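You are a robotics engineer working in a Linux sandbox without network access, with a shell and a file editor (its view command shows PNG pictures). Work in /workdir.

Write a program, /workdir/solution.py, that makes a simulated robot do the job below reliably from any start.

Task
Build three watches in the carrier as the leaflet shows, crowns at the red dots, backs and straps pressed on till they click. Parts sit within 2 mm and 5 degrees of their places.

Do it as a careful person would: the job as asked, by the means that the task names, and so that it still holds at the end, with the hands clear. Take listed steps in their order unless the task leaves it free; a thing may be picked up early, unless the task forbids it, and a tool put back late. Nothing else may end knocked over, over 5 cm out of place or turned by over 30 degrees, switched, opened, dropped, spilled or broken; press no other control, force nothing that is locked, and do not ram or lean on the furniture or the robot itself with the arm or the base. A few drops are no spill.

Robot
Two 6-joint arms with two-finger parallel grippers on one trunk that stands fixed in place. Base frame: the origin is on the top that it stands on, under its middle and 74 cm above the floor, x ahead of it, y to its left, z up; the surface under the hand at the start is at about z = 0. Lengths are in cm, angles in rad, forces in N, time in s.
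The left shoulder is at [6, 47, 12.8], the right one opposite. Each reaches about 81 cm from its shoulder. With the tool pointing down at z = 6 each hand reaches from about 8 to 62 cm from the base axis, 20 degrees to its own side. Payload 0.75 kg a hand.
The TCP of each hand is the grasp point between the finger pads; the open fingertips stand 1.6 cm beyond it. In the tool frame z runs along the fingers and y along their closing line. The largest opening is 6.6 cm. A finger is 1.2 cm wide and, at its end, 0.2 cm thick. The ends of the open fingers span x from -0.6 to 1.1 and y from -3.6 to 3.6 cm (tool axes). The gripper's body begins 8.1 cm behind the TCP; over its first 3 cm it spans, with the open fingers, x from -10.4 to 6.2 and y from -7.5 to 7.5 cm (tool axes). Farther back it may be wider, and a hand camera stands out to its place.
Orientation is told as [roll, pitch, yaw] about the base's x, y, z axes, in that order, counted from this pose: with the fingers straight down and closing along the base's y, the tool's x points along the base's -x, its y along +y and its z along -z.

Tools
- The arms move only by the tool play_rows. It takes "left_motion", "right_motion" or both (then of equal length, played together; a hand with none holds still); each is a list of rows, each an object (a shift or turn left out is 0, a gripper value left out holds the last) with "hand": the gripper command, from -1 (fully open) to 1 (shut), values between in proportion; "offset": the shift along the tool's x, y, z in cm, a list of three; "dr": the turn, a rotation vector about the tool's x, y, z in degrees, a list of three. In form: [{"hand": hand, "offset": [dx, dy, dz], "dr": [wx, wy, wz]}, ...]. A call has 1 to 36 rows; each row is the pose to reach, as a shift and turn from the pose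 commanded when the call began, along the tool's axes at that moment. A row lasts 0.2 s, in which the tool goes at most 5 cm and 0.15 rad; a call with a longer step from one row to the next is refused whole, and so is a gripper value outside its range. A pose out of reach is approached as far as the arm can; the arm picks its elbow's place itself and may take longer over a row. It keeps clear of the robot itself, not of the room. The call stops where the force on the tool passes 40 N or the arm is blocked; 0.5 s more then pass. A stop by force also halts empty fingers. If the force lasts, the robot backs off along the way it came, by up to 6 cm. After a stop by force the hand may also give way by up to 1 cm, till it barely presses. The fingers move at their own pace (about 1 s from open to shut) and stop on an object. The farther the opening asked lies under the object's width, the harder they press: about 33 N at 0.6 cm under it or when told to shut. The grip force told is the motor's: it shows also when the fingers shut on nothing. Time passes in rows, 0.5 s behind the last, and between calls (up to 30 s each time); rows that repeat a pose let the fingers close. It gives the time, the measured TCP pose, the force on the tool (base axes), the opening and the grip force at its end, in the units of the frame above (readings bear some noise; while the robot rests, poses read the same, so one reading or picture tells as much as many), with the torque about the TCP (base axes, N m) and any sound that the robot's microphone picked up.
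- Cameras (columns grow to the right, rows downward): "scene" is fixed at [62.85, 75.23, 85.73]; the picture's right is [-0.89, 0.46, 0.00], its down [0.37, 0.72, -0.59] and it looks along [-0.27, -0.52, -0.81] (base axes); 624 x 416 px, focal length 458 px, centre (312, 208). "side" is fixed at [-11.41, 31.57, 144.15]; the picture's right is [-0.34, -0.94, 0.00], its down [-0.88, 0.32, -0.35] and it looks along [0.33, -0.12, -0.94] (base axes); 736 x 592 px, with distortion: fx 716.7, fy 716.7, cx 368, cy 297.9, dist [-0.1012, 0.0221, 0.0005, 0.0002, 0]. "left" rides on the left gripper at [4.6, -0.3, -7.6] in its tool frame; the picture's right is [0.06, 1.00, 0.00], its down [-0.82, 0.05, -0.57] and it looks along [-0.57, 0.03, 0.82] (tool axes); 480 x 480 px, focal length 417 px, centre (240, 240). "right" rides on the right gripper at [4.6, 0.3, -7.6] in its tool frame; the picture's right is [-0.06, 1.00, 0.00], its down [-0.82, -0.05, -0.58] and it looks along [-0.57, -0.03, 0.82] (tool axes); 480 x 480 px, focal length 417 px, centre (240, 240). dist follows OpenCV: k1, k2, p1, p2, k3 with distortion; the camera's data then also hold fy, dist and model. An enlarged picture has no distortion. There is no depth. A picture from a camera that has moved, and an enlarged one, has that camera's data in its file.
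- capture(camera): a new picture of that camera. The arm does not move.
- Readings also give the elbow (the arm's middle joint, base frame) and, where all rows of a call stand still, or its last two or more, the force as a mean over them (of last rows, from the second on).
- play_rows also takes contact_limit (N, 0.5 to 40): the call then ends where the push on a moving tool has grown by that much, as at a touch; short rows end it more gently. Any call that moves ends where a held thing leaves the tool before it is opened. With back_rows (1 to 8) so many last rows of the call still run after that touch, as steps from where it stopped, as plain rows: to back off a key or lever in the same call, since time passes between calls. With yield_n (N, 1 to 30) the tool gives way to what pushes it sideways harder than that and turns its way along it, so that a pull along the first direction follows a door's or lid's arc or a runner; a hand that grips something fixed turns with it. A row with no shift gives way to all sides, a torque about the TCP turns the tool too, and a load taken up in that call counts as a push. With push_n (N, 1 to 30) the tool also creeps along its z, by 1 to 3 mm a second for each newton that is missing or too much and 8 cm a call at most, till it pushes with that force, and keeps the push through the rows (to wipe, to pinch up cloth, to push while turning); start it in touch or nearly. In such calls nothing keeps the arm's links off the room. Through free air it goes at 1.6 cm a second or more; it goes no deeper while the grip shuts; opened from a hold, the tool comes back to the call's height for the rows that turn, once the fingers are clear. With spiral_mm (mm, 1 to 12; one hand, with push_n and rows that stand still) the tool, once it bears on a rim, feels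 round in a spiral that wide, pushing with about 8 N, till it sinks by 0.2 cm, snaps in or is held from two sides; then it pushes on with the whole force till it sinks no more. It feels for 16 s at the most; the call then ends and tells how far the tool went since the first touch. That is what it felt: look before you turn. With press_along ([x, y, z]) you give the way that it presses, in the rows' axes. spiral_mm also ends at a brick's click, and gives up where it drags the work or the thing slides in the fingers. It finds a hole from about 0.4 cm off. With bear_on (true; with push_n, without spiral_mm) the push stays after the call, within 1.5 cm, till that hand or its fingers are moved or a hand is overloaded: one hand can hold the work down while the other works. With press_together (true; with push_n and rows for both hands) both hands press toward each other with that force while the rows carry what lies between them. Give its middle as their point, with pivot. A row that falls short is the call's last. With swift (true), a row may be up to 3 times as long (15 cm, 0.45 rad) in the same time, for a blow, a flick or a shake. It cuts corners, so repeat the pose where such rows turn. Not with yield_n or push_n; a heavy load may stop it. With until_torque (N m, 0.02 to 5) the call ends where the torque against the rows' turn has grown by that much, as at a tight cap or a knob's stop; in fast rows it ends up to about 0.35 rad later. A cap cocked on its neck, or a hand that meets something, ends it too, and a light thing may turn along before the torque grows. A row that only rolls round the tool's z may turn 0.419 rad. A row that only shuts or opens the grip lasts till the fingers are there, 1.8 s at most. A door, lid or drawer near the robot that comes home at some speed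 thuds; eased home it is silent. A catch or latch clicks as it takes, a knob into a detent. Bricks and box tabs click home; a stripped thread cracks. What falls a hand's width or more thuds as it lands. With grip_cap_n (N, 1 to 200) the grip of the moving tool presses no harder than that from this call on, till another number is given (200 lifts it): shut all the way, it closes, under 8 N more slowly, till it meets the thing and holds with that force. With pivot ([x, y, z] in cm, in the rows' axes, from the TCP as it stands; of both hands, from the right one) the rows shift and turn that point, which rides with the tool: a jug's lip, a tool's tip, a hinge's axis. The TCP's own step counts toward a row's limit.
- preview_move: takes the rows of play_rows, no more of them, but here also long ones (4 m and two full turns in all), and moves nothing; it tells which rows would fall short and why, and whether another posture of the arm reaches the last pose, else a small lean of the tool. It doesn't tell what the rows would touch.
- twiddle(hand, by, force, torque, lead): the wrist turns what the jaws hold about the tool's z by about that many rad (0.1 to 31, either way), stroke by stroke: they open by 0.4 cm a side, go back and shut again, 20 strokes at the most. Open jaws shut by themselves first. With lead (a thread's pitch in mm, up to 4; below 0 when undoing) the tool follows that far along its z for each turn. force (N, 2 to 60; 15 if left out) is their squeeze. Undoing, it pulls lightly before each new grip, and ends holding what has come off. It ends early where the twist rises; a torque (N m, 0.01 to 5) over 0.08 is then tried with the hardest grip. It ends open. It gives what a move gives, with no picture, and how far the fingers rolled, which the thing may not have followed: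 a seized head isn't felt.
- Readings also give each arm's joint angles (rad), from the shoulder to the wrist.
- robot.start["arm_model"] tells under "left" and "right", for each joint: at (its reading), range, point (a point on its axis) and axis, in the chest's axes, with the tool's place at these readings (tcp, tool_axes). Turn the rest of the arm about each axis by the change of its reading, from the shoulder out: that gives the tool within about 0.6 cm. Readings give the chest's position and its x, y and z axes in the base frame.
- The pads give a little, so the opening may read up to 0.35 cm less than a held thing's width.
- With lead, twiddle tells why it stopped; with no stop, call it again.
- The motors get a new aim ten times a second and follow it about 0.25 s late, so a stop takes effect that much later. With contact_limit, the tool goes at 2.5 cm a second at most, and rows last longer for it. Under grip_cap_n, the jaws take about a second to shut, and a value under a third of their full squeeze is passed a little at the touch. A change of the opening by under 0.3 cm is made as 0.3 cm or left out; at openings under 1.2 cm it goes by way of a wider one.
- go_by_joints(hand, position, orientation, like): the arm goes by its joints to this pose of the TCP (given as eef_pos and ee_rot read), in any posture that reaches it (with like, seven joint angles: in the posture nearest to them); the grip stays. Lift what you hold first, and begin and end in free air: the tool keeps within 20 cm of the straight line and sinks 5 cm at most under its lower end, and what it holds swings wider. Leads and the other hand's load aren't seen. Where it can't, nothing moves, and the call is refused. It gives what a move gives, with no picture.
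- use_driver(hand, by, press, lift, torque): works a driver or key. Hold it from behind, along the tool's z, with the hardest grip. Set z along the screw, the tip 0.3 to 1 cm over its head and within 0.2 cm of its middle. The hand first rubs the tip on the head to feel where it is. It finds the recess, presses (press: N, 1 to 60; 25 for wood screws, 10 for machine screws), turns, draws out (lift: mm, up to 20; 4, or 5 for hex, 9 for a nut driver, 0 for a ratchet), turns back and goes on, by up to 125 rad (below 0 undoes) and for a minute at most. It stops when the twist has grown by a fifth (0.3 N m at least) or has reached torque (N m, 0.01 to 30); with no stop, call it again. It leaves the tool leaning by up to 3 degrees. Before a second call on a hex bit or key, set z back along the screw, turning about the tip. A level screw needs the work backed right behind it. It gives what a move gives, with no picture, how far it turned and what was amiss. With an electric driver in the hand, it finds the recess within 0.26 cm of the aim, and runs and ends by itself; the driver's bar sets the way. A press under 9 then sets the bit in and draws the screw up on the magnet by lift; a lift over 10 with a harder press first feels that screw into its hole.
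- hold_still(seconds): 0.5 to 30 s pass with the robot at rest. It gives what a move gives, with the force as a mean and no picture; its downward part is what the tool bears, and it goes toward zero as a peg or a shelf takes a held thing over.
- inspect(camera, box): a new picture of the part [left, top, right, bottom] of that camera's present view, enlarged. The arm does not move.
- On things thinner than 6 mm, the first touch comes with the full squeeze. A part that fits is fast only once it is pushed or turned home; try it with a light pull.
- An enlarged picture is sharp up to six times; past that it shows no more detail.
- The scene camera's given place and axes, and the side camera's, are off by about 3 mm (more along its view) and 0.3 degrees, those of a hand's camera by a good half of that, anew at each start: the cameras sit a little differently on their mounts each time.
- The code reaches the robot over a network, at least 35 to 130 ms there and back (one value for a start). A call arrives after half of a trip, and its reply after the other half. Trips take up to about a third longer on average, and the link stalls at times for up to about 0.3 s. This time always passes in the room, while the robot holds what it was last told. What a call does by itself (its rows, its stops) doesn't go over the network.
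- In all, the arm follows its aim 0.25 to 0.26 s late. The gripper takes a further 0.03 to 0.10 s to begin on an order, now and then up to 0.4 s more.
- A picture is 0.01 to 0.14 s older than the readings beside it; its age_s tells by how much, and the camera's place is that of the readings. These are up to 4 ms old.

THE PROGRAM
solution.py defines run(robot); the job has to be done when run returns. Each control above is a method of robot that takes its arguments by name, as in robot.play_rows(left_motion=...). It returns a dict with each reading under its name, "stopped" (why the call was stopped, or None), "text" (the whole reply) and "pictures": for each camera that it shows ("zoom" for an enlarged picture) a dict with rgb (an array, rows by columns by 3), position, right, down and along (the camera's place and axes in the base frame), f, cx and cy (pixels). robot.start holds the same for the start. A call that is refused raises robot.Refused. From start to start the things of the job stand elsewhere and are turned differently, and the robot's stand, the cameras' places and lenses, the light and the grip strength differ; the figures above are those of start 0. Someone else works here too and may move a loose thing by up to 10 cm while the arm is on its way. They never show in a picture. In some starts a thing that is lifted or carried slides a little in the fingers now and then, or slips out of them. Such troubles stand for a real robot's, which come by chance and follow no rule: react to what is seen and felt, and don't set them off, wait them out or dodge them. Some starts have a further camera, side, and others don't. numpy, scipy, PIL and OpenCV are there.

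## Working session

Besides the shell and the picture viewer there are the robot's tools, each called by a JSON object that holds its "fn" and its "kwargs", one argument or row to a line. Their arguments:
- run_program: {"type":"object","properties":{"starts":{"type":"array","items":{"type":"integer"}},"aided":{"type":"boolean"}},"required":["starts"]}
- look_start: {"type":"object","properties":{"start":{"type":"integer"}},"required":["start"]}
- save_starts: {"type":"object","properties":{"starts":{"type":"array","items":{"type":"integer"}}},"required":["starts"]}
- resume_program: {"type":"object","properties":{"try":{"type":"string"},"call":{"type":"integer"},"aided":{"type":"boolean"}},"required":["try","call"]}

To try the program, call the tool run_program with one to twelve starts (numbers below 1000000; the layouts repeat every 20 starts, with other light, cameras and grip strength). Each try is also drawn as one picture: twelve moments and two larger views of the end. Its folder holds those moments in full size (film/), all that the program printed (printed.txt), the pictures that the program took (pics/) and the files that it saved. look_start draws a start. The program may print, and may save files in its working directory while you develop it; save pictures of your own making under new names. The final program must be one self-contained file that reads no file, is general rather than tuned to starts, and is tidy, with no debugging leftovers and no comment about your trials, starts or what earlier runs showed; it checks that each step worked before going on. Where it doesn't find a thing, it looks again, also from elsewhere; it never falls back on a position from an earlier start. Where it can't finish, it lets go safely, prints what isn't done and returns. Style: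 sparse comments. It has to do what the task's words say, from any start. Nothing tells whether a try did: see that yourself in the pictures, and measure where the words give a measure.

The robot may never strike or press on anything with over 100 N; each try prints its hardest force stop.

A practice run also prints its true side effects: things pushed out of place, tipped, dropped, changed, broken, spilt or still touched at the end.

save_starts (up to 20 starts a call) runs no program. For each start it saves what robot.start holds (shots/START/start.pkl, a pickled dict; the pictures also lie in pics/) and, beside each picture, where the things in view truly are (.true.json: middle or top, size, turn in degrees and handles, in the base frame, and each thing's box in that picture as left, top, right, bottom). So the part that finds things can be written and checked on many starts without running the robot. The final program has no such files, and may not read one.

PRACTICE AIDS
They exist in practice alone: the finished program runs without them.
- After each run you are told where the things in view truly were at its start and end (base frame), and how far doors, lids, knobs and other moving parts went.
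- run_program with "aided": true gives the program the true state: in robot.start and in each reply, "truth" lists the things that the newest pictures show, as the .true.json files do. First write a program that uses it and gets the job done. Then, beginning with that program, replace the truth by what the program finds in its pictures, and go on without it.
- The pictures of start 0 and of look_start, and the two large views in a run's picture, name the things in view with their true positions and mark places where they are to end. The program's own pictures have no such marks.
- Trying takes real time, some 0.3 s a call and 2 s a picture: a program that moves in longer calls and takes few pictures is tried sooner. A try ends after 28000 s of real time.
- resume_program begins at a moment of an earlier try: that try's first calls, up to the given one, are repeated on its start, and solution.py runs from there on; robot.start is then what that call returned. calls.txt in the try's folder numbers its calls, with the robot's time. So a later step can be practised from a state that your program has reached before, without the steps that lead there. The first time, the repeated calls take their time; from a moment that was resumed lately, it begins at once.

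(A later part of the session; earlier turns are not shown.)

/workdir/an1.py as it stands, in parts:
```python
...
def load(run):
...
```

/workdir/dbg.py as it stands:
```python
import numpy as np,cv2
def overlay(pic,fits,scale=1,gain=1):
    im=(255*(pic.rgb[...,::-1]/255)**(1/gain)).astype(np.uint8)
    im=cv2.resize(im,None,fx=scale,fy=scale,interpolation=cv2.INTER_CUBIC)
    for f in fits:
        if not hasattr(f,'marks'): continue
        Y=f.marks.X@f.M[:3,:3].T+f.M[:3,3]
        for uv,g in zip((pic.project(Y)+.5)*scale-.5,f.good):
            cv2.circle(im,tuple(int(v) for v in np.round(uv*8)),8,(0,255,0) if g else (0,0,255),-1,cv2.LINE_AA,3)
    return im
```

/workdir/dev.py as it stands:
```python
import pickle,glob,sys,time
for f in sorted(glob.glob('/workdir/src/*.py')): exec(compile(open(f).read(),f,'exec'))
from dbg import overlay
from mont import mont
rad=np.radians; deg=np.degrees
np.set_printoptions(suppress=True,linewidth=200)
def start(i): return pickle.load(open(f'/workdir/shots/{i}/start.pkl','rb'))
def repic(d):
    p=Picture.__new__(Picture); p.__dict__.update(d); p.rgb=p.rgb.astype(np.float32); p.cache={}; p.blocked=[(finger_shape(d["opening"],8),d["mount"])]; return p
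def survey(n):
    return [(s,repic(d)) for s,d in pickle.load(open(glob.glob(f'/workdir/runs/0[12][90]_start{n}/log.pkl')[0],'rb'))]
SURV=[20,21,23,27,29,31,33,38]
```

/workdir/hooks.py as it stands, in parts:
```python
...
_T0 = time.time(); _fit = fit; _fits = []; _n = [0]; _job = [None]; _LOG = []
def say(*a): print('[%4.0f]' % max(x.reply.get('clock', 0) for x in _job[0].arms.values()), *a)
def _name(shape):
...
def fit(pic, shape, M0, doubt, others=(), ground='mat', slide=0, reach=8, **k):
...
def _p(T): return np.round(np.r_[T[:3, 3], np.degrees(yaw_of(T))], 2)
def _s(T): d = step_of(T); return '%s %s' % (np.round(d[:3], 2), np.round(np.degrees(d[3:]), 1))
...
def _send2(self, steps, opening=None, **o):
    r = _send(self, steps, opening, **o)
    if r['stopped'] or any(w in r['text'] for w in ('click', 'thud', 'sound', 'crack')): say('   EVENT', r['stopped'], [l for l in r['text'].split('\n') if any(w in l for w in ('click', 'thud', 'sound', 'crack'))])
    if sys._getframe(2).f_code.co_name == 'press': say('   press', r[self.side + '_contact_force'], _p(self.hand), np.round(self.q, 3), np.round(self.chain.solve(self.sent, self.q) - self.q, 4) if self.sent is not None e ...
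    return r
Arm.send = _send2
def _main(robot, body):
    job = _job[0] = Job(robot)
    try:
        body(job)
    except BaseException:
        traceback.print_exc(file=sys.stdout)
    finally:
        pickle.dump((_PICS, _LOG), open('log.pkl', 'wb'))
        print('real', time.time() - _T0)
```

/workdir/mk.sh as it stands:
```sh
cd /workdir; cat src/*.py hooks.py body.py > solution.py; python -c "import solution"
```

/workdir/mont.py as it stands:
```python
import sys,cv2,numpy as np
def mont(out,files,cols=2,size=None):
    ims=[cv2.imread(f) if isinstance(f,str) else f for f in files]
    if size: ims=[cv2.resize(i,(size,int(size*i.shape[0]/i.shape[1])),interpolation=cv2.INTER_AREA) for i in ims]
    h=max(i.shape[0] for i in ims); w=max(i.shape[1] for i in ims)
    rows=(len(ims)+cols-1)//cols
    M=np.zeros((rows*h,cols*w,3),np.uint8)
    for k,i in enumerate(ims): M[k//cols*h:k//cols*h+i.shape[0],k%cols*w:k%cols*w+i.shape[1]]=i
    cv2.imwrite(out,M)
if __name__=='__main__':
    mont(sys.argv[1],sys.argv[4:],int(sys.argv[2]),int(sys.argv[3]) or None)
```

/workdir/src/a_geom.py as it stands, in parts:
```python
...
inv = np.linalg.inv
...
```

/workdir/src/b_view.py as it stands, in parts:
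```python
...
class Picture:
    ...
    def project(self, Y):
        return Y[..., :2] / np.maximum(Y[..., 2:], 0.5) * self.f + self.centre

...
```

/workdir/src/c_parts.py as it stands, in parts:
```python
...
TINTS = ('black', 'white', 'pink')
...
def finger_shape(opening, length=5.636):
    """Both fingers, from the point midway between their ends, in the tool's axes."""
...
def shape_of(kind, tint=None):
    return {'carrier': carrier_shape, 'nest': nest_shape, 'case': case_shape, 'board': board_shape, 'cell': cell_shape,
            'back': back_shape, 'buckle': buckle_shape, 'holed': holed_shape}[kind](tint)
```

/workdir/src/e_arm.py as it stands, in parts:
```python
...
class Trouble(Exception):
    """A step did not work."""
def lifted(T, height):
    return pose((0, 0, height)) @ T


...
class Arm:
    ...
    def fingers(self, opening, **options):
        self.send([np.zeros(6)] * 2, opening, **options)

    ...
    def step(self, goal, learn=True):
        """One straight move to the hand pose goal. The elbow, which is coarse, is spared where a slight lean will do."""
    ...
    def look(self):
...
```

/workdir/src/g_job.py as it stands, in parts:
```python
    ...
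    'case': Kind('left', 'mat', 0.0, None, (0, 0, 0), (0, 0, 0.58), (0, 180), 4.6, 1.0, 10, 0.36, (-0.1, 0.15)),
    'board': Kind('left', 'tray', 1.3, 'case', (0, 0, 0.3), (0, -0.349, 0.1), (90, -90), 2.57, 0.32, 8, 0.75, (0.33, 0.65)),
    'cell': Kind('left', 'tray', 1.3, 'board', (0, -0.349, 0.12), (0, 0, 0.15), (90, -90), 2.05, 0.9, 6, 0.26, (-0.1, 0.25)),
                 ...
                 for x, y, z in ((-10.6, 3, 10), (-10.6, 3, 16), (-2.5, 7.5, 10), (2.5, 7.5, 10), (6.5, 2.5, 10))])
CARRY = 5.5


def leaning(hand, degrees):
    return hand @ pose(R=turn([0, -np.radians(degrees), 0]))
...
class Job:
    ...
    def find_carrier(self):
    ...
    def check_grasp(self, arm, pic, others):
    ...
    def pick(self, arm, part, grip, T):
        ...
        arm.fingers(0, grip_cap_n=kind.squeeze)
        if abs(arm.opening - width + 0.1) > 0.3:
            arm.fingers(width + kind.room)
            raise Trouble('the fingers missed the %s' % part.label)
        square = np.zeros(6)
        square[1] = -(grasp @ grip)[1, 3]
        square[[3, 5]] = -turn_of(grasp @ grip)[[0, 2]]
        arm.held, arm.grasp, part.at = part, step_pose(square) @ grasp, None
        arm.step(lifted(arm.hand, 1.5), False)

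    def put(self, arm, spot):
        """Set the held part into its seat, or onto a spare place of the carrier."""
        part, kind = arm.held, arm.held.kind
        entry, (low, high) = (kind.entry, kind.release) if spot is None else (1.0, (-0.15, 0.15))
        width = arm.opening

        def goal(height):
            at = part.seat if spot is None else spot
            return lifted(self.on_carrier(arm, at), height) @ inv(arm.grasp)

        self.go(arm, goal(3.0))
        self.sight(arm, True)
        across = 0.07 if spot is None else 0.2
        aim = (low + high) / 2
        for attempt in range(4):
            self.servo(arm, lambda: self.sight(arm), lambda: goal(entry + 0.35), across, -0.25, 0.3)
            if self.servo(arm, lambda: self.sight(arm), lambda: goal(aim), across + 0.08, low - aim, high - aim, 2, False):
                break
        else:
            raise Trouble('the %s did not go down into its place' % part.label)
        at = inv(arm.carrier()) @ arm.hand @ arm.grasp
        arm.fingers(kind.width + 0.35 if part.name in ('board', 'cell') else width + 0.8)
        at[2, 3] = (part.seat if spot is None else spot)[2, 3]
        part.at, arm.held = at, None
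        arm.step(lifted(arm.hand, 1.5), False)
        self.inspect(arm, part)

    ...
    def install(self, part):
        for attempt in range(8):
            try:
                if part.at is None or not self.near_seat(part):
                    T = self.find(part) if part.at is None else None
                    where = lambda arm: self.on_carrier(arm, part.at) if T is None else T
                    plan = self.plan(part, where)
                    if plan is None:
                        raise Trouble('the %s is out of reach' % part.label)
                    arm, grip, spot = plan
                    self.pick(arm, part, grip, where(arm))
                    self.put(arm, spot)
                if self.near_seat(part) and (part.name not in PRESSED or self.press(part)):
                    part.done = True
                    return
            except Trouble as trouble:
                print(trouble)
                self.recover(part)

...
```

{"fn": "run_program", "kwargs": {
  "starts": [25],
  "aided": true
}}

```text
start 25: the program ran to its end; ended at 1692 s after 562 calls; force stops 0; side effects: wt case white is still touched; picture: runs/021_start25/film.png
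truly, at the start (base frame, cm): black watch case middle [30.9, 50.4, 0.5], turned 108.0 degrees; framed main board middle [41.9, 35.4, 1.5], turned -82.0 degrees; silver watch cell middle [34.4, 34.3, 1.5], turned -82.0 degrees; white watch case middle [26.1, 21.3, 0.5], turned 179.0 degrees; framed main board middle [42.9, 27.9, 1.5], turned -82.0 degrees; silver watch cell middle [35.4, 26.9, 1.5], turned -82.0 degrees; pink watch case middle [21.3, 33.3, 0.5], turned -114.0 degrees; framed main board middle [44.0, 20.5, 1.5], turned -82.0 degrees; silver watch cell middle [36.4, 19.5, 1.5], turned -82.0 degrees; black back cover middle [23.1, -43.4, 1.6], turned -78.0 degrees; black buckle strap middle [35.0, -40.3, 1.4], turned -78.0 degrees; black holed strap middle [37.2, -44.5, 1.3], turned -78.0 degrees; white back cover middle [20.0, -28.7, 1.6], turned -78.0 degrees; white buckle strap middle [31.2, -22.3, 1.4], turned -78.0 degrees; white holed strap middle [33.4, -26.5, 1.3], turned -78.0 degrees; pink back cover middle [21.6, -36.1, 1.6], turned -78.0 degrees
truly, at the end (base frame, cm): black watch case middle [30.9, 50.4, 0.5], turned 108.0 degrees; framed main board middle [21.9, 56.8, 20.9], turned 17.0 degrees; silver watch cell middle [34.4, 34.3, 1.5], turned -82.0 degrees; white watch case middle [22.0, 56.8, 20.9], turned 17.0 degrees; framed main board middle [42.9, 27.9, 1.5], turned -82.0 degrees; silver watch cell middle [35.4, 26.9, 1.5], turned -82.0 degrees; pink watch case middle [21.3, 33.3, 0.5], turned -114.0 degrees; framed main board middle [44.0, 20.5, 1.5], turned -82.0 degrees; silver watch cell middle [36.4, 19.5, 1.5], turned -82.0 degrees; black back cover middle [23.1, -43.4, 1.6], turned -78.0 degrees; black buckle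 strap middle [35.0, -40.3, 1.4], turned -78.0 degrees; black holed strap middle [37.2, -44.5, 1.3], turned -78.0 degrees; white back cover middle [20.0, -28.7, 1.6], turned -78.0 degrees; white buckle strap middle [31.2, -22.3, 1.4], turned -78.0 degrees; white holed strap middle [33.4, -26.5, 1.3], turned -78.0 degrees; pink back cover middle [21.6, -36.1, 1.6], turned -78.0 degrees
0.03] [-0.2 -0.   0.1]
[  82]   servo True p17 [ 0.03 -0.01  0.12] [-0.1 -0.4 -0.3] r 38
[  84]     fit p18 board share 0.89 n 107 err 0.46 moved [-0.01  0.02 -0.03] [ 0.2 -0.1 -0. ]
[  84]   servo True p18 [ 0.04 -0.02  0.03] [ 0.1  0.  -0.3] r 38
[  87]  picked board of the white watch left heading 90 lean 0 opening 2.56 6.7 [ 0.03  0.   -0.05] [ 0. -0.  0.]
[  92]     fit p19 carrier share 0.91 n 250 err 0.43 moved [-0.22  0.2   0.  ] [-0.5 -0.2  0.1]
[  92]     fit p19 board share 0.86 n 86 err 0.75 moved [-0.01  0.    0.01] [ 0.4 -0.3 -0. ]
[  92]     fit p19 carrier share 0.91 n 258 err 0.45 moved [ 0. -0.  0.] [-0.  0.  0.]
[  97]     fit p20 board share 0.87 n 95 err 0.72 moved [0.   0.02 0.06] [ 0.6 -0.   0.2]
[  97]     fit p20 carrier share 0.85 n 226 err 0.47 moved [-0.01 -0.01 -0.03] [ 0.1 -0.  -0.1]
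[  97]   servo True p20 [ 0.02  0.02 -0.25] [ 0.5 -0.3  0. ] r 52
[  99]     fit p21 board share 0.72 n 76 err 0.38 moved [ 0.01 -0.04  0.06] [0.6 0.2 0.2]
[  99]     fit p21 carrier share 0.89 n 233 err 0.51 moved [0.01 0.   0.04] [-0. -0. -0.]
[  99]   servo True p21 [-0.04  0.03  0.05] [ 0.9 -0.8  0.2] r 52
[ 104]     fit p22 carrier share 0.70 n 210 err 0.51 moved [ 0.05  0.02 -0.03] [-0.   0.1  0.1]
[ 104]     fit p22 case share 0.34 n 35 err 0.64 moved [ 0.08  0.03 -0.  ] [-0.   0.  -0.3]
[ 104]     fit p22 board share 0.12 n 9 err 0.31 moved [ 0.18 -0.03  0.01] [-0.1  0.1  1.2]
[ 104]     fit p22 board share 0.11 n 10 err 0.34 moved [0.19 0.81 0.33] [2.4 0.4 0.9]
[ 104]   ! inspect the board of the white watch is not where it was let go
[ 104]   ! put the board of the white watch is not where it was let go
the board of the white watch is not where it was let go
[ 321]   ! find the board of the white watch was not found
the board of the white watch was not found
[ 547]   ! find the board of the white watch was not found
the board of the white watch was not found
[ 786]   ! find the board of the white watch was not found
the board of the white watch was not found
[1022]   ! find the board of the white watch was not found
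the board of the white watch was not found
[1245]   ! find the board of the white watch was not found
the board of the white watch was not found
[1465]   ! find the board of the white watch was not found
the board of the white watch was not found
[1688]   ! find the board of the white watch was not found
the board of the white watch was not found
[1692] INSTALL board of the white watch False real 1797
real 1797.1725480556488
```

```bash
cd /workdir && head -60 runs/021_start25/printed.txt; cat > ov.py <<'E'
import sys,glob,cv2
from mont import mont
d=glob.glob(f'runs/{sys.argv[1]}*')[0]
ims=[]
for a in sys.argv[2:]:
    im=cv2.imread(f'{d}/o{int(a):03d}.jpg')
    if im is None:
        import pickle; P=pickle.load(open(d+'/log.pkl','rb'))[0]; im=cv2.imdecode(P[int(a)-1]['png'],1)[::-1,::-1,::-1].copy()
    cv2.putText(im,a,(5,20),0,.7,(0,255,255),2); ims.append(im)
mont('v/a.png',ims,min(len(ims),3 if len(ims) not in(4,7,8) else 4))
E
python ov.py 021 9 11 12 18 20 21 22 17
```

```text
[  17] carrier [ 30.24  -0.17   1.16 -92.21] ['case of the pink watch', 'case of the black watch', 'case of the white watch']
[  42] FOUND case of the white watch [ 26.22  21.64   0.12 176.64] p6
[  46]     fit p7 case share 0.90 n 205 err 0.33 moved [ 0.01  0.12 -0.15] [ 0.6 -0.7 -0.3]
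[  49]     fit p8 case share 0.86 n 181 err 0.38 moved [-0.02 -0.   -0.03] [ 0.1  0.1 -0. ]
[  49]   servo True p8 [-0.02  0.04  0.09] [-0. -0. -0.] r 32
[  50]     fit p9 case share 0.82 n 175 err 0.39 moved [ 0.   -0.01  0.02] [-0.1  0.3 -0.1]
[  50]   servo True p9 [-0.    0.    0.05] [-0.1  0.4 -0.2] r 33
[  54]  picked case of the white watch left heading -0 lean 6 opening 4.54 8.8 [0.01 0.   0.05] [-0.   0.4 -0. ]
[  60]     fit p10 carrier share 0.75 n 230 err 0.54 moved [-0.25 -0.05 -0.08] [ 0.   0.  -0.4]
[  60]     fit p10 case share 0.90 n 175 err 0.37 moved [ 0.03  0.   -0.3 ] [-0.1 -0.   0. ]
[  60]     fit p10 carrier share 0.75 n 244 err 0.53 moved [-0.  0. -0.] [-0.  0. -0.]
[  62]     fit p11 case share 0.90 n 187 err 0.36 moved [ 0.01  0.   -0.01] [0.  0.3 0. ]
[  62]     fit p11 carrier share 0.67 n 225 err 0.46 moved [-0.01  0.   -0.  ] [ 0.  -0.1  0. ]
[  64]     fit p12 case share 0.90 n 189 err 0.38 moved [-0.  0.  0.] [-0.  0. -0.]
[  64]     fit p12 carrier share 0.70 n 231 err 0.55 moved [ 0.01 -0.   -0.01] [ 0. -0. -0.]
[  64]   servo True p12 [-0.01 -0.03  0.02] [ 0.3  0.2 -0.1] r 53
[  66]     fit p13 case share 0.98 n 200 err 0.37 moved [ 0.01 -0.    0.07] [-0.2 -2.5 -0.1]
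[  66]     fit p13 carrier share 0.68 n 224 err 0.50 moved [ 0.01 -0.03  0.02] [-0.  0. -0.]
[  66]   servo True p13 [0.01 0.06 0.12] [-2.5  0.3 -0.1] r 53
[  70]     fit p14 carrier share 0.75 n 285 err 0.52 moved [ 0.02 -0.05 -0.  ] [0.2 0.1 0. ]
[  70]     fit p14 case share 0.94 n 167 err 0.33 moved [-0.03  0.    0.03] [0.1 1.9 0.2]
[  70]  inspect case of the white watch p14 [-0.06  0.    0.03] [-0.1 -0.5  0. ]
[  70]  put seat
[  70] INSTALL case of the white watch True real 60
[  76] FOUND board of the white watch [ 41.83  35.29   1.4  -84.84] p15
[  79]     fit p16 board share 0.87 n 131 err 0.47 moved [-0.15  0.17  0.  ] [-0.6 -0.  -0.2]
[  82]     fit p17 board share 0.87 n 109 err 0.38 moved [-0.01  0.   -0.03] [-0.2 -0.   0.1]
[  82]   servo True p17 [ 0.03 -0.01  0.12] [-0.1 -0.4 -0.3] r 38
[  84]     fit p18 board share 0.89 n 107 err 0.46 moved [-0.01  0.02 -0.03] [ 0.2 -0.1 -0. ]
[  84]   servo True p18 [ 0.04 -0.02  0.03] [ 0.1  0.  -0.3] r 38
[  87]  picked board of the white watch left heading 90 lean 0 opening 2.56 6.7 [ 0.03  0.   -0.05] [ 0. -0.  0.]
[  92]     fit p19 carrier share 0.91 n 250 err 0.43 moved [-0.22  0.2   0.  ] [-0.5 -0.2  0.1]
[  92]     fit p19 board share 0.86 n 86 err 0.75 moved [-0.01  0.    0.01] [ 0.4 -0.3 -0. ]
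[  92]     fit p19 carrier share 0.91 n 258 err 0.45 moved [ 0. -0.  0.] [-0.  0.  0.]
[  97]     fit p20 board share 0.87 n 95 err 0.72 moved [0.   0.02 0.06] [ 0.6 -0.   0.2]
[  97]     fit p20 carrier share 0.85 n 226 err 0.47 moved [-0.01 -0.01 -0.03] [ 0.1 -0.  -0.1]
[  97]   servo True p20 [ 0.02  0.02 -0.25] [ 0.5 -0.3  0. ] r 52
[  99]     fit p21 board share 0.72 n 76 err 0.38 moved [ 0.01 -0.04  0.06] [0.6 0.2 0.2]
[  99]     fit p21 carrier share 0.89 n 233 err 0.51 moved [0.01 0.   0.04] [-0. -0. -0.]
[  99]   servo True p21 [-0.04  0.03  0.05] [ 0.9 -0.8  0.2] r 52
[ 104]     fit p22 carrier share 0.70 n 210 err 0.51 moved [ 0.05  0.02 -0.03] [-0.   0.1  0.1]
[ 104]     fit p22 case share 0.34 n 35 err 0.64 moved [ 0.08  0.03 -0.  ] [-0.   0.  -0.3]
[ 104]     fit p22 board share 0.12 n 9 err 0.31 moved [ 0.18 -0.03  0.01] [-0.1  0.1  1.2]
[ 104]     fit p22 board share 0.11 n 10 err 0.34 moved [0.19 0.81 0.33] [2.4 0.4 0.9]
[ 104]   ! inspect the board of the white watch is not where it was let go
[ 104]   ! put the board of the white watch is not where it was let go
the board of the white watch is not where it was let go
[ 321]   ! find the board of the white watch was not found
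the board of the white watch was not found
[ 547]   ! find the board of the white watch was not found
the board of the white watch was not found
[ 786]   ! find the board of the white watch was not found
the board of the white watch was not found
[1022]   ! find the board of the white watch was not found
the board of the white watch was not found
[1245]   ! find the board of the white watch was not found
the board of the white watch was not found
[1465]   ! find the board of the white watch was not found
the board of the white watch was not found
[1688]   ! find the board of the white watch was not found
```

View /workdir/v/a.png

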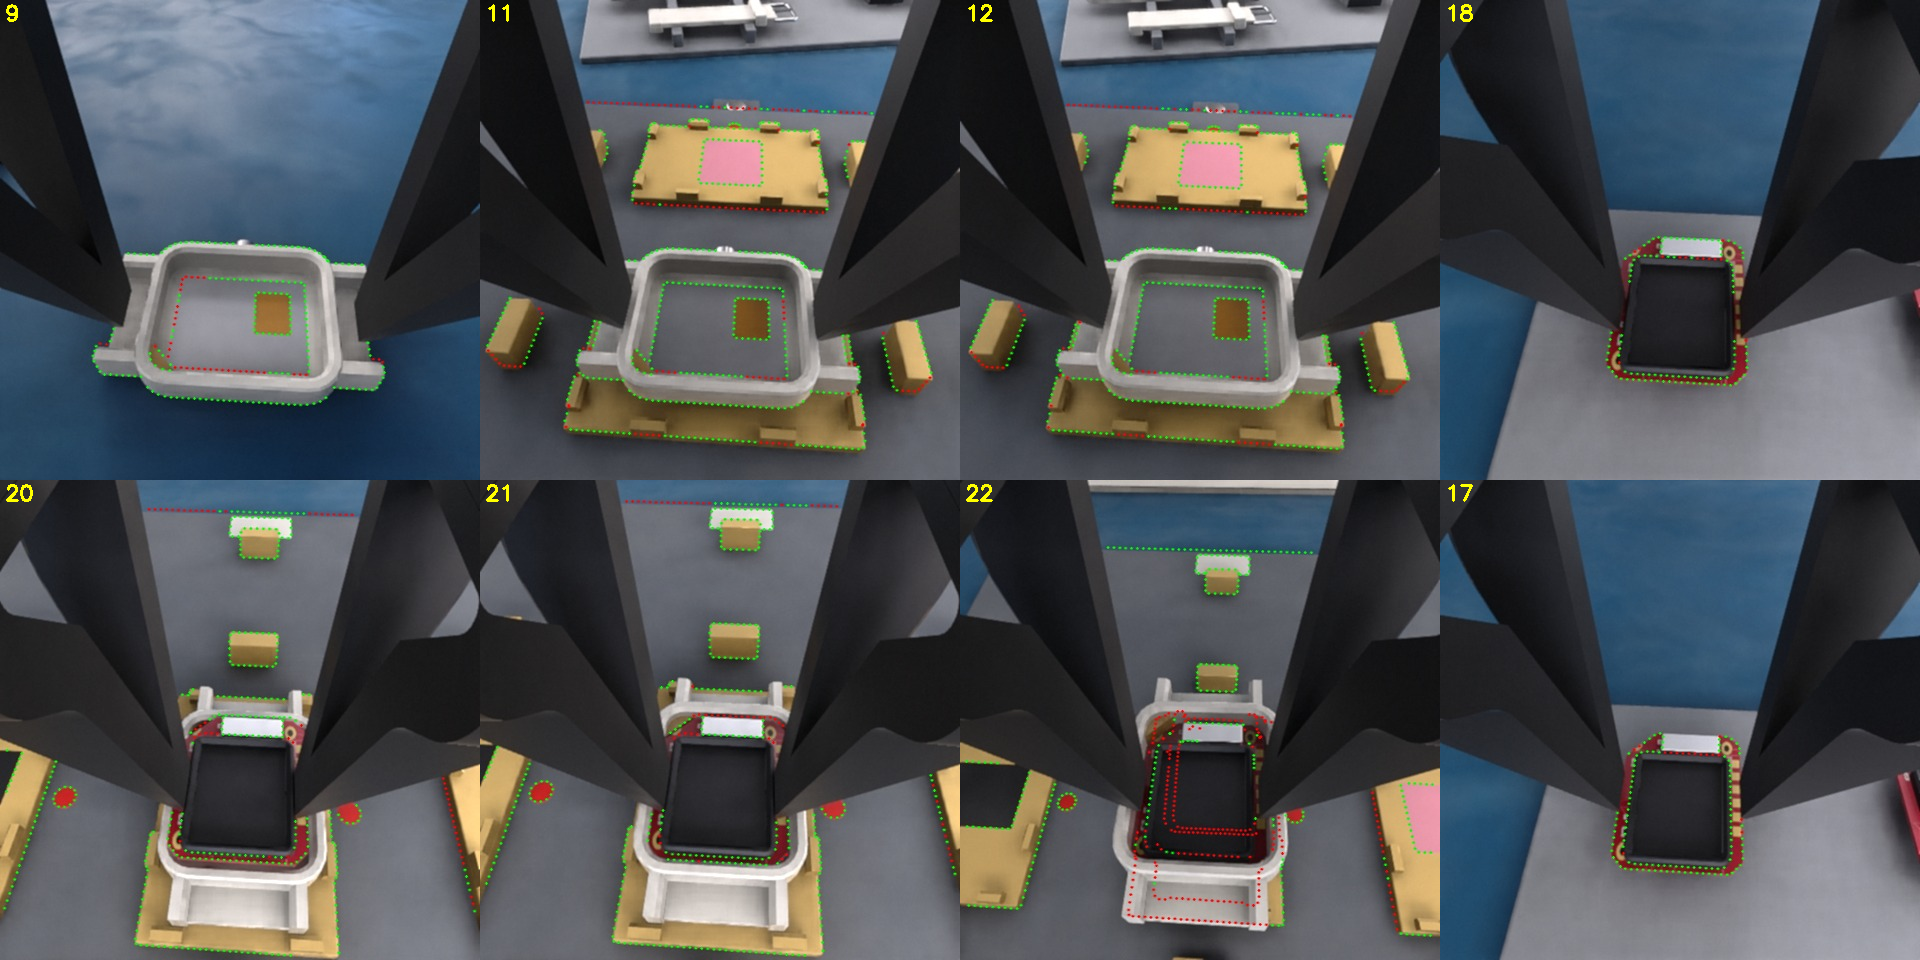

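```bash
cd /workdir && sed -n 1,75p runs/021_start25/calls.txt | tr '\n' ';'; cat > solution.py <<'E'
def run(robot):
    def go(z=0,op=None,n=2,**k):
        rows=[{'offset':[0,0,z*min(1,(i+1)/max(1,n-1))]} for i in range(n)]
        if op is not None: rows[0]['hand']=1-op/3.3
        r=robot.play_rows(left_motion=rows,**k); print(z,op,'->',r['left_eef_pos'],r['left_opening'],r['left_grip_force'],r['left_contact_force'],r['stopped'],r['clock']); return r
    print([k for k in robot.start])
    r=go(); print(r['text']); print([k for k in r])
    go(op=2.62); go(); go(op=2.92); go(); go(op=3.25); go()
E
```

```text
1 0.8 s go_by_joints;2 3.9 s play_rows;3 4.8 s go_by_joints;4 7.4 s play_rows;5 7.5 s capture;6 12.9 s play_rows;7 17.2 s play_rows;8 17.3 s capture;9 22.4 s play_rows;10 22.5 s capture;11 28.0 s play_rows;12 28.1 s capture;13 34.5 s play_rows;14 34.7 s capture;15 42.2 s play_rows;16 42.3 s capture;17 45.7 s play_rows;18 45.8 s capture;19 47.1 s play_rows;20 48.9 s play_rows;21 49.0 s capture;22 50.5 s play_rows;23 50.6 s capture;24 52.5 s play_rows;25 54.1 s play_rows;26 60.1 s play_rows;27 60.3 s capture;28 62.2 s play_rows;29 62.3 s capture;30 63.9 s play_rows;31 64.0 s capture;32 65.5 s play_rows;33 65.6 s capture;34 67.0 s play_rows;35 68.7 s play_rows;36 70.5 s play_rows;37 70.7 s capture;38 75.6 s play_rows;39 75.7 s capture;40 78.7 s play_rows;41 78.8 s capture;42 80.6 s play_rows;43 82.5 s play_rows;44 82.6 s capture;45 84.0 s play_rows;46 84.2 s capture;47 85.7 s play_rows;48 87.4 s play_rows;49 92.2 s play_rows;50 92.4 s capture;51 94.2 s play_rows;52 95.7 s play_rows;53 97.1 s play_rows;54 97.3 s capture;55 98.8 s play_rows;56 98.9 s capture;57 100.1 s play_rows;58 101.7 s play_rows;59 103.5 s play_rows;60 103.7 s capture;61 105.5 s play_rows;62 108.2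 s play_rows;63 108.3 s capture;64 112.3 s play_rows;65 112.5 s capture;66 118.0 s play_rows;67 118.1 s capture;68 124.0 s play_rows;69 124.2 s capture;70 130.0 s play_rows;71 134.3 s play_rows;72 134.4 s capture;73 138.2 s play_rows;74 138.3 s capture;75 143.3 s play_rows;
```

{"fn": "resume_program", "kwargs": {
  "try": "021_start25",
  "call": 56,
  "aided": true
}}

```text
start 25: the program ran to its end; ended at 106 s after 7 calls; force stops 0; side effects: wt case white is still touched; picture: runs/022_start25/film.png
truly, at the start (base frame, cm): black watch case middle [30.9, 50.4, 0.5], turned 108.0 degrees; framed main board middle [41.9, 35.4, 1.5], turned -82.0 degrees; silver watch cell middle [34.4, 34.3, 1.5], turned -82.0 degrees; white watch case middle [26.1, 21.3, 0.5], turned 179.0 degrees; framed main board middle [42.9, 27.9, 1.5], turned -82.0 degrees; silver watch cell middle [35.4, 26.9, 1.5], turned -82.0 degrees; pink watch case middle [21.3, 33.3, 0.5], turned -114.0 degrees; framed main board middle [44.0, 20.5, 1.5], turned -82.0 degrees; silver watch cell middle [36.4, 19.5, 1.5], turned -82.0 degrees; black back cover middle [23.1, -43.4, 1.6], turned -78.0 degrees; black buckle strap middle [35.0, -40.3, 1.4], turned -78.0 degrees; black holed strap middle [37.2, -44.5, 1.3], turned -78.0 degrees; white back cover middle [20.0, -28.7, 1.6], turned -78.0 degrees; white buckle strap middle [31.2, -22.3, 1.4], turned -78.0 degrees; white holed strap middle [33.4, -26.5, 1.3], turned -78.0 degrees; pink back cover middle [21.6, -36.1, 1.6], turned -78.0 degrees
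truly, at the end (base frame, cm): black watch case middle [30.9, 50.4, 0.5], turned 108.0 degrees; framed main board middle [30.0, 0.0, 1.9], turned -90.0 degrees; silver watch cell middle [34.4, 34.3, 1.5], turned -82.0 degrees; white watch case middle [30.0, -0.1, 1.9], turned -90.0 degrees; framed main board middle [42.9, 27.9, 1.5], turned -82.0 degrees; silver watch cell middle [35.4, 26.9, 1.5], turned -82.0 degrees; pink watch case middle [21.3, 33.3, 0.5], turned -114.0 degrees; framed main board middle [44.0, 20.5, 1.5], turned -82.0 degrees; silver watch cell middle [36.4, 19.5, 1.5], turned -82.0 degrees; black back cover middle [23.1, -43.4, 1.6], turned -78.0 degrees; black buckle strap middle [35.0, -40.3, 1.4], turned -78.0 degrees; black holed strap middle [37.2, -44.5, 1.3], turned -78.0 degrees; white back cover middle [20.0, -28.7, 1.6], turned -78.0 degrees; white buckle strap middle [31.2, -22.3, 1.4], turned -78.0 degrees; white holed strap middle [33.4, -26.5, 1.3], turned -78.0 degrees; pink back cover middle [21.6, -36.1, 1.6], turned -78.0 degrees
['stopped', 'text', 'clock', 'left_eef_pos', 'left_ee_rot', 'left_contact_force', 'left_ft_torque', 'left_opening', 'left_grip_force', 'left_joint angles', 'left_elbow', 'right_eef_pos', 'right_ee_rot', 'right_contact_force', 'right_ft_torque', 'right_opening', 'right_grip_force', 'right_joint angles', 'right_elbow', 'chest position', 'chest axes', 'taken', 'truth', 'pictures', 'arm_model']
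0 None -> [30.28, 0.34, 3.51] 2.56 7.3 [-2.6, 5.8, -2.2] None 100.0
clock: 100.0
left_eef_pos: [30.28, 0.34, 3.51]
left_ee_rot: [0.038, 0.007, -0.044]
left_contact_force: [-2.6, 5.8, -2.2]
left_mean force: [-2.64, 6.75, -2.23]
left_ft_torque: [-0.23, -0.03, 0.01]
left_opening: 2.56
left_grip_force: 7.3
left_joint angles: [1.096, 0.726, 0.0, 1.107, -0.012, 1.346, 1.054]
left_elbow: [17.21, 25.32, 31.3]
right_eef_pos: [26.25, -41.99, 21.74]
right_ee_rot: [-0.042, -0.018, 0.002]
right_contact_force: [-0.2, -0.5, 0.0]
right_mean force: [-0.11, -0.01, 0.09]
right_ft_torque: [0.02, -0.01, -0.01]
right_opening: 6.61
right_grip_force: 0.1
right_joint angles: [0.286, -0.503, 0.0, 2.084, -0.044, 1.559, 0.283]
right_elbow: [-2.92, -49.59, 42.0]
left joints allow a turn about the tool's z of: [4.014, -1.92]
chest position: [0.01, 0.0, 12.82]
chest axes: [[1.0, 0.0, 0.0], [0.0, 1.0, 0.0], [0.0, 0.0, 1.0]]
['stopped', 'text', 'clock', 'left_eef_pos', 'left_ee_rot', 'left_contact_force', 'left_mean force', 'left_ft_torque', 'left_opening', 'left_grip_force', 'left_joint angles', 'left_elbow', 'right_eef_pos', 'right_ee_rot', 'right_contact_force', 'right_mean force', 'right_ft_torque', 'right_opening', 'right_grip_force', 'right_joint angles', 'right_elbow', "left joints allow a turn about the tool's z of", 'chest position', 'chest axes', 'truth', 'pictures']
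0 2.62 -> [30.28, 0.33, 3.53] 2.56 7.3 [-2.4, 5.5, -1.7] None 101.0
0 None -> [30.27, 0.28, 3.57] 2.56 7.3 [-2.3, 4.3, -1.6] None 102.0
0 2.92 -> [30.26, 0.27, 3.58] 2.84 0.1 [0.4, -0.4, -0.5] None 103.0
0 None -> [30.26, 0.27, 3.59] 2.84 0.1 [0.6, -1.5, -0.2] None 104.1
0 3.25 -> [30.25, 0.25, 3.59] 2.88 0.1 [0.6, -0.5, -0.8] None 105.3
0 None -> [30.25, 0.25, 3.59] 2.88 0.0 [-0.1, -1.7, -0.8] None 106.3
```

```bash
cd /workdir && python - <<'E'
s=open('src/g_job.py').read()
s=s.replace("0.75, (0.33, 0.65))","0.75, (0.45, 0.78))")
s=s.replace('''        arm.fingers(kind.width + 0.35 if part.name in ('board', 'cell') else width + 0.8)
''','''        inside = spot is None and part.name in ('board', 'cell')
        arm.fingers(width + (0.32 if inside else 0.8))
        if inside and part.name == 'board':
            # The open fingers would lift the case; they close again over the board, which has dropped into it.
            arm.fingers(width - 0.4)
            if arm.opening > width - 0.15:
                arm.fingers(0)
                raise Trouble('the %s did not drop into the case' % part.label)
''')
s=s.replace('''        arm.step(lifted(arm.hand, 1.5), False)

    def put''','''        if DEV: DEV(self, arm)
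        arm.step(lifted(arm.hand, 1.5), False)
        if DEV: DEV(self, arm)

    def put''')
s=s.replace("for attempt in range(8):","for attempt in range(ATTEMPTS):").replace("CARRY = 5.5\n","CARRY = 5.5\nATTEMPTS = 8\nDEV = None\n")
open('src/g_job.py','w').write(s)
s=open('hooks.py').read()
s=s.replace("def say(*a): print('[%4.0f]' % max(x.reply.get('clock', 0) for x in _job[0].arms.values()), *a)","_out = []; _calls = [0]\ndef say(*a):\n    if not _out: _out.append(open('log.txt', 'w', buffering=1))\n    print('[%4.0f c%d]' % (max(x.reply.get('clock', 0) for x in _job[0].arms.values()), _calls[0]), *a, file=_out[0])")
s=s.replace('''def _main(robot, body):
    job = _job[0] = Job(robot)''','''class _Robot:
    def __init__(self, r): self.r = r; self.start = r.start; self.Refused = r.Refused
    def __getattr__(self, name):
        def call(**k):
            reply = getattr(self.r, name)(**k); _calls[0] += 1; return reply
        return call
_guesses = Job.guesses
def _guesses2(self, part):
    n = len(self.shots)
    for g in _guesses(self, part):
        say('  guess', _p(g)); yield g
_shoot = Job.shoot; _sweep = [0]
def _shoot2(self, *a, **k):
    _sweep[0] += 1
    if _sweep[0] > SHOTS: raise SystemError('too many views')
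    return _shoot(self, *a, **k)
Job.shoot = _shoot2; Job.guesses = _guesses2; SHOTS = 50
def _main(robot, body):
    job = _job[0] = Job(_Robot(robot))''')
s=s.replace("        traceback.print_exc(file=sys.stdout)","        say(traceback.format_exc()); print(traceback.format_exc()[-400:])")
s=s.replace("    if sys._getframe(2)","    if opening is not None and len(steps) == 2: say('   fingers %.2f ->' % opening, self.opening, r[self.side + '_grip_force'], _p(self.hand))\n    if sys._getframe(2)")
open('hooks.py','w').write(s)
E
cat > body.py <<'E'
VERBOSE=True; ATTEMPTS=2; SHOTS=20
def DEV(job,arm):
    pic=arm.look(); g=arm.grasp; job.check_grasp(arm,pic,pic.blocked); say('   dev',_p(arm.hand),_s(inv(g)@arm.grasp))
def body(job):
    job.find_carrier()
    for part in job.parts:
        if part.lane==0:
            job.install(part)
            if not part.done: break
def run(robot): _main(robot, body)
E
sh mk.sh
```

```text
(no output)
```

{"fn": "run_program", "kwargs": {
  "starts": [25,31],
  "aided": true
}}

```text
start 25: the program ran to its end; ended at 165 s after 116 calls; force stops 0; side effects: none; picture: runs/023_start25/film.png
truly, at the start (base frame, cm): black watch case middle [30.9, 50.4, 0.5], turned 108.0 degrees; framed main board middle [41.9, 35.4, 1.5], turned -82.0 degrees; silver watch cell middle [34.4, 34.3, 1.5], turned -82.0 degrees; white watch case middle [26.1, 21.3, 0.5], turned 179.0 degrees; framed main board middle [42.9, 27.9, 1.5], turned -82.0 degrees; silver watch cell middle [35.4, 26.9, 1.5], turned -82.0 degrees; pink watch case middle [21.3, 33.3, 0.5], turned -114.0 degrees; framed main board middle [44.0, 20.5, 1.5], turned -82.0 degrees; silver watch cell middle [36.4, 19.5, 1.5], turned -82.0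 degrees; black back cover middle [23.1, -43.4, 1.6], turned -78.0 degrees; black buckle strap middle [35.0, -40.3, 1.4], turned -78.0 degrees; black holed strap middle [37.2, -44.5, 1.3], turned -78.0 degrees; white back cover middle [20.0, -28.7, 1.6], turned -78.0 degrees; white buckle strap middle [31.2, -22.3, 1.4], turned -78.0 degrees; white holed strap middle [33.4, -26.5, 1.3], turned -78.0 degrees; pink back cover middle [21.6, -36.1, 1.6], turned -78.0 degrees
truly, at the end (base frame, cm): black watch case middle [30.9, 50.4, 0.5], turned 108.0 degrees; framed main board middle [30.0, 0.0, 1.9], turned -90.0 degrees; silver watch cell middle [34.4, 34.3, 1.5], turned -82.0 degrees; white watch case middle [30.0, -0.1, 1.9], turned -90.0 degrees; framed main board middle [42.9, 27.9, 1.5], turned -82.0 degrees; silver watch cell middle [35.4, 26.9, 1.5], turned -82.0 degrees; pink watch case middle [21.3, 33.3, 0.5], turned -114.0 degrees; framed main board middle [44.0, 20.5, 1.5], turned -82.0 degrees; silver watch cell middle [36.4, 19.5, 1.5], turned -82.0 degrees; black back cover middle [23.1, -43.4, 1.6], turned -78.0 degrees; black buckle strap middle [35.0, -40.3, 1.4], turned -78.0 degrees; black holed strap middle [37.2, -44.5, 1.3], turned -78.0 degrees; white back cover middle [20.0, -28.7, 1.6], turned -78.0 degrees; white buckle strap middle [31.2, -22.3, 1.4], turned -78.0 degrees; white holed strap middle [33.4, -26.5, 1.3], turned -78.0 degrees; pink back cover middle [21.6, -36.1, 1.6], turned -78.0 degrees
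the fingers did not get down round the board of the white watch
real 127.37616777420044

start 31: the program ran to its end; ended at 218 s after 123 calls; force stops 0; side effects: wt case white is still touched; picture: runs/023_start31/film.png
truly, at the start (base frame, cm): black watch case middle [7.8, 21.6, 0.5], turned -19.0 degrees; framed main board middle [38.5, 36.3, 1.5], turned -92.0 degrees; silver watch cell middle [30.9, 36.6, 1.5], turned -92.0 degrees; white watch case middle [17.4, 19.7, 0.5], turned -46.0 degrees; framed main board middle [38.2, 28.8, 1.5], turned -92.0 degrees; silver watch cell middle [30.6, 29.1, 1.5], turned -92.0 degrees; pink watch case middle [35.4, 48.0, 0.5], turned 146.0 degrees; framed main board middle [37.9, 21.4, 1.5], turned -92.0 degrees; silver watch cell middle [30.3, 21.7, 1.5], turned -92.0 degrees; black back cover middle [21.6, -40.8, 1.6], turned -74.0 degrees; black buckle strap middle [33.2, -36.8, 1.4], turned -74.0 degrees; black holed strap middle [35.7, -40.9, 1.3], turned -74.0 degrees; white back cover middle [17.5, -26.3, 1.6], turned -74.0 degrees; white buckle strap middle [28.2, -19.1, 1.4], turned -74.0 degrees; white holed strap middle [30.7, -23.2, 1.3], turned -74.0 degrees; pink back cover middle [19.5, -33.5, 1.6], turned -74.0 degrees
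truly, at the end (base frame, cm): black watch case middle [7.8, 21.6, 0.5], turned -19.0 degrees; framed main board middle [38.5, 36.3, 1.5], turned -92.0 degrees; silver watch cell middle [30.9, 36.6, 1.5], turned -92.0 degrees; white watch case middle [25.0, 0.0, 3.5], turned -90.0 degrees; framed main board middle [25.0, 0.2, 3.5], turned -89.0 degrees; silver watch cell middle [30.6, 29.1, 1.5], turned -92.0 degrees; pink watch case middle [35.4, 48.0, 0.5], turned 146.0 degrees; framed main board middle [37.9, 21.4, 1.5], turned -92.0 degrees; silver watch cell middle [30.3, 21.7, 1.5], turned -92.0 degrees; black back cover middle [21.6, -40.8, 1.6], turned -74.0 degrees; black buckle strap middle [33.2, -36.8, 1.4], turned -74.0 degrees; black holed strap middle [35.7, -40.9, 1.3], turned -74.0 degrees; white back cover middle [17.5, -26.3, 1.6], turned -74.0 degrees; white buckle strap middle [28.2, -19.1, 1.4], turned -74.0 degrees; white holed strap middle [30.7, -23.2, 1.3], turned -74.0 degrees; pink back cover middle [19.5, -33.5, 1.6], turned -74.0 degrees
the fingers missed the board of the white watch
real 183.37070536613464
```

```bash
cd /workdir && grep -v 'fit p' runs/023_start25/log.txt | cut -c1-230
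```

```text
[  17 c8] carrier [ 30.24  -0.16   1.15 -92.19] ['case of the pink watch', 'case of the black watch', 'case of the white watch']
[  37 c14]   guess [ 26.38  20.83   0.12 177.06]
[  45 c16] FOUND case of the white watch [ 26.23  21.64   0.12 176.73] p6
[  50 c19]    fingers 5.60 -> 5.6 0.1 [ 26.36  21.62   3.8  168.38]
[  52 c21]   servo True p8 [-0.1   0.05  0.08] [ 0.   0.2 -0.1] r 32
[  54 c23]   servo True p9 [-0.   -0.    0.05] [-0.2  0.2 -0.1] r 33
[  56 c24]    fingers 0.00 -> 4.54 9.2 [  26.26   21.55    0.58 -178.83]
[  56 c25]    dev [  26.22   21.55    0.59 -178.06] [-0.03  0.   -0.01] [-0.4  0.2  0.3]
[  57 c27]    dev [  26.25   21.54    2.09 -176.62] [-0.  0.  0.] [-0. -0.  0.]
[  57 c27]  picked case of the white watch left heading -0 lean 6 opening 4.54 8.7 [0.04 0.01 0.05] [ 0.4  0.3 -0.3]
[  70 c35]   servo True p14 [-0.03 -0.03  0.  ] [ 0.4 -0.1  0.2] r 53
[  74 c39]   servo False p16 [-0.04  0.09  0.18] [-0.7 -0.   0.1] r 53
[  79 c44]   servo True p18 [-0.06  0.    0.05] [-0.3 -0.2 -0. ] r 53
[  82 c48]   servo False p20 [0.03 0.02 0.14] [-2.8  0.2 -0.1] r 53
[  85 c51]   servo True p21 [-0.04 -0.05 -0.04] [-0.6 -0.1 -0.1] r 53
[  89 c55]   servo True p23 [-0.03 -0.04  0.03] [ 0.2 -0.  -0. ] r 53
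[  90 c56]    fingers 5.34 -> 5.35 0.1 [30.23  0.14  1.75 72.53]
[  94 c59]  inspect case of the white watch p24 [ 0.01 -0.03  0.05] [ 0.  -0.1 -0. ]
[  94 c59]  put seat
[  94 c59] INSTALL case of the white watch True real 74
[  94 c59]   guess [ 41.16  34.95   1.29 -94.66]
[ 100 c61] FOUND board of the white watch [ 41.87  35.25   1.43 -84.82] p25
[ 105 c64]    fingers 2.89 -> 2.9 0.0 [41.66 35.25  4.5   9.04]
[ 109 c68]   servo True p27 [-0.02 -0.03  0.06] [ 0.1  0.3 -0. ] r 38
[ 111 c70]   servo True p28 [-0.01 -0.02  0.02] [0.1 0.2 0. ] r 38
[ 112 c71]    fingers 0.00 -> 2.56 7.4 [ 41.79  35.39   1.41 179.89]
[ 112 c72]    dev [ 41.79  35.37   1.4  174.73] [-0. -0. -0.] [ 0.1 -0.3 -0. ]
[ 114 c74]    dev [ 41.81  35.3    2.81 136.98] [0. 0. 0.] [ 0.2 -0.4 -0.1]
[ 114 c74]  picked board of the white watch left heading 90 lean 0 opening 2.56 6.3 [-0.01  0.   -0.06] [ 0.7 -0.5  0.1]
[ 136 c91]   servo True p35 [-0.02 -0.06 -0.11] [ 0.4 -0.1  0. ] r 53
[ 140 c95]   servo True p37 [-0.02  0.13  0.06] [ 0.8 -0.5 -0.3] r 52
[ 141 c96]    fingers 2.88 -> 2.84 0.0 [ 29.96   0.39   2.23 161.58]
[ 142 c97]    fingers 2.16 -> 2.29 0.1 [ 29.94   0.36   2.23 171.79]
[ 146 c100]  inspect board of the white watch p38 [ 0.04 -0.07  0.21] [ 0.2 -0.4  0.3]
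[ 146 c100]  put seat
[ 151 c103]    fingers 2.89 -> 3.01 0.1 [ 29.94   0.16   4.92 -16.96]
[ 157 c109]   servo True p41 [ 0.01 -0.07  0.04] [ 0.7  0.  -0.2] r 53
[ 163 c115]   servo False p44 [ 0.01 -0.11  0.52] [0.1 0.4 0.4] r 53
[ 163 c115]   ! pick the fingers did not get down round the board of the white watch
[ 165 c116] INSTALL board of the white watch False real 127
```

```bash
cd /workdir && grep -E 'p(15|16|19|20|22|23|24|36|37|38|39) ' runs/023_start25/log.txt | cut -c1-130; cat >> dev.py <<'E'
def load(run):
    P,L=pickle.load(open(glob.glob(f'/workdir/runs/{run}*')[0]+'/log.pkl','rb'))
    pics={}
    for d in P:
        d=dict(d); d['rgb']=cv2.imdecode(d.pop('png'),1); pics[d['n']]=d
    return pics,L
def shp(name,tint,opening=None):
    return shape_of('carrier',TINTS) if name=='carrier' else finger_shape(opening,8) if name=='?' else shape_of(name,tint)
def refit(pics,e,**k):
    p=repic(pics[e['n']]); a=dict(M0=e['M0'],doubt=e['doubt'],ground=e['ground'],slide=e['slide'],reach=e['reach'],others=[(shp(n,t,e['opening']),M) for n,t,M in e['others']]); a.update(k)
    return p,fit(p,shp(e['name'],e['tint']),**a)
def crop(p,fs,c,R=100,S=3,gain=1.4):
    im=overlay(p,fs,S,gain); return cv2.getRectSubPix(im,(2*R*S,2*R*S),(float(c[0])*S,float(c[1])*S))[::-1,::-1].copy()
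def last(L,n,name): return [e for e in L if e['n']==n and e['name']==name][-1]
E
python - <<'E'
from dev import *
pics,L=load('023_start25'); ims=[]
for n,name,R in((38,'board',75),(28,'board',100),(37,'board',100),(20,'case',200)):
    p,f=refit(pics,last(L,n,name)); fs=[f]
    if name=='case': fs.append(refit(pics,last(L,n,'carrier'))[1])
    ims.append(cv2.resize(crop(p,fs,p.project(f.M[:3,3]),R,4),(750,750),interpolation=cv2.INTER_AREA))
mont('v/a.png',ims,2)
E
```

```text
[  72 c37]     fit p15 case share 0.98 n 207 err 0.39 moved [ 0.02 -0.    0.02] [-0.1 -2.1 -0.1]
[  72 c37]     fit p15 carrier share 0.66 n 215 err 0.48 moved [-0.01 -0.02 -0.  ] [ 0. -0. -0.]
[  74 c39]     fit p16 case share 0.98 n 207 err 0.37 moved [ 0.  0. -0.] [ 0.  -0.4  0. ]
[  74 c39]     fit p16 carrier share 0.66 n 217 err 0.51 moved [ 0.   -0.01  0.  ] [-0. -0.  0.]
[  74 c39]   servo False p16 [-0.04  0.09  0.18] [-0.7 -0.   0.1] r 53
[  80 c46]     fit p19 case share 0.98 n 205 err 0.37 moved [-0.   -0.    0.01] [-0.1 -0.2 -0. ]
[  80 c46]     fit p19 carrier share 0.67 n 225 err 0.51 moved [-0.   -0.01 -0.01] [ 0. -0. -0.]
[  82 c48]     fit p20 case share 0.96 n 204 err 0.35 moved [0.03 0.   0.04] [-0.2 -2.5 -0.1]
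[  82 c48]     fit p20 carrier share 0.65 n 221 err 0.49 moved [ 0. -0. -0.] [ 0.  0. -0.]
[  82 c48]   servo False p20 [0.03 0.02 0.14] [-2.8  0.2 -0.1] r 53
[  87 c53]     fit p22 case share 0.97 n 206 err 0.33 moved [ 0. -0.  0.] [-0.1 -0.4 -0.1]
[  87 c53]     fit p22 carrier share 0.64 n 220 err 0.52 moved [-0.07 -0.02 -0.  ] [-0.1 -0.1  0. ]
[  89 c55]     fit p23 case share 0.95 n 201 err 0.34 moved [-0.   -0.    0.01] [-0.   0.1  0. ]
[  89 c55]     fit p23 carrier share 0.70 n 243 err 0.34 moved [-0.04  0.01  0.01] [-0.  -0.2 -0. ]
[  89 c55]   servo True p23 [-0.03 -0.04  0.03] [ 0.2 -0.  -0. ] r 53
[  94 c59]     fit p24 carrier share 0.80 n 303 err 0.63 moved [ 0.09 -0.06  0.04] [0.1 0.2 0.1]
[  94 c59]     fit p24 case share 0.99 n 208 err 0.28 moved [-0.03  0.    0.05] [-0.  -0.3  0. ]
[  94 c59]  inspect case of the white watch p24 [ 0.01 -0.03  0.05] [ 0.  -0.1 -0. ]
[ 138 c93]     fit p36 board share 0.86 n 91 err 0.58 moved [-0.    0.01  0.02] [-0.1 -0.   0. ]
[ 138 c93]     fit p36 carrier share 0.84 n 228 err 0.47 moved [-0.01 -0.01 -0.  ] [0. 0. 0.]
[ 140 c95]     fit p37 board share 0.83 n 88 err 0.70 moved [ 0.   -0.01  0.01] [ 0.7 -0.1 -0. ]
[ 140 c95]     fit p37 carrier share 0.89 n 242 err 0.53 moved [ 0.01 -0.01 -0.  ] [-0.   0.1  0. ]
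[ 140 c95]   servo True p37 [-0.02  0.13  0.06] [ 0.8 -0.5 -0.3] r 52
[ 146 c100]     fit p38 carrier share 0.90 n 369 err 0.45 moved [0.07 0.   0.01] [-0.1 -0.1  0. ]
[ 146 c100]     fit p38 case share 0.99 n 109 err 0.25 moved [-0.04  0.03 -0.  ] [-0.  -0.  -0.1]
[ 146 c100]     fit p38 board share 0.80 n 82 err 0.55 moved [ 0.12 -0.01  0.21] [-0.3 -1.2  0.5]
[ 146 c100]  inspect board of the white watch p38 [ 0.04 -0.07  0.21] [ 0.2 -0.4  0.3]
[ 148 c102]     fit p39 carrier share 0.89 n 309 err 0.39 moved [-0.05  0.04  0.  ] [0.1 0.2 0.1]
[ 148 c102]     fit p39 carrier share 0.89 n 311 err 0.39 moved [ 0. -0.  0.] [-0.  0.  0.]
[ 148 c102]     fit p39 board share 0.88 n 86 err 0.62 moved [ 0.   -0.    0.01] [ 0.  -0.2 -0.2]
```

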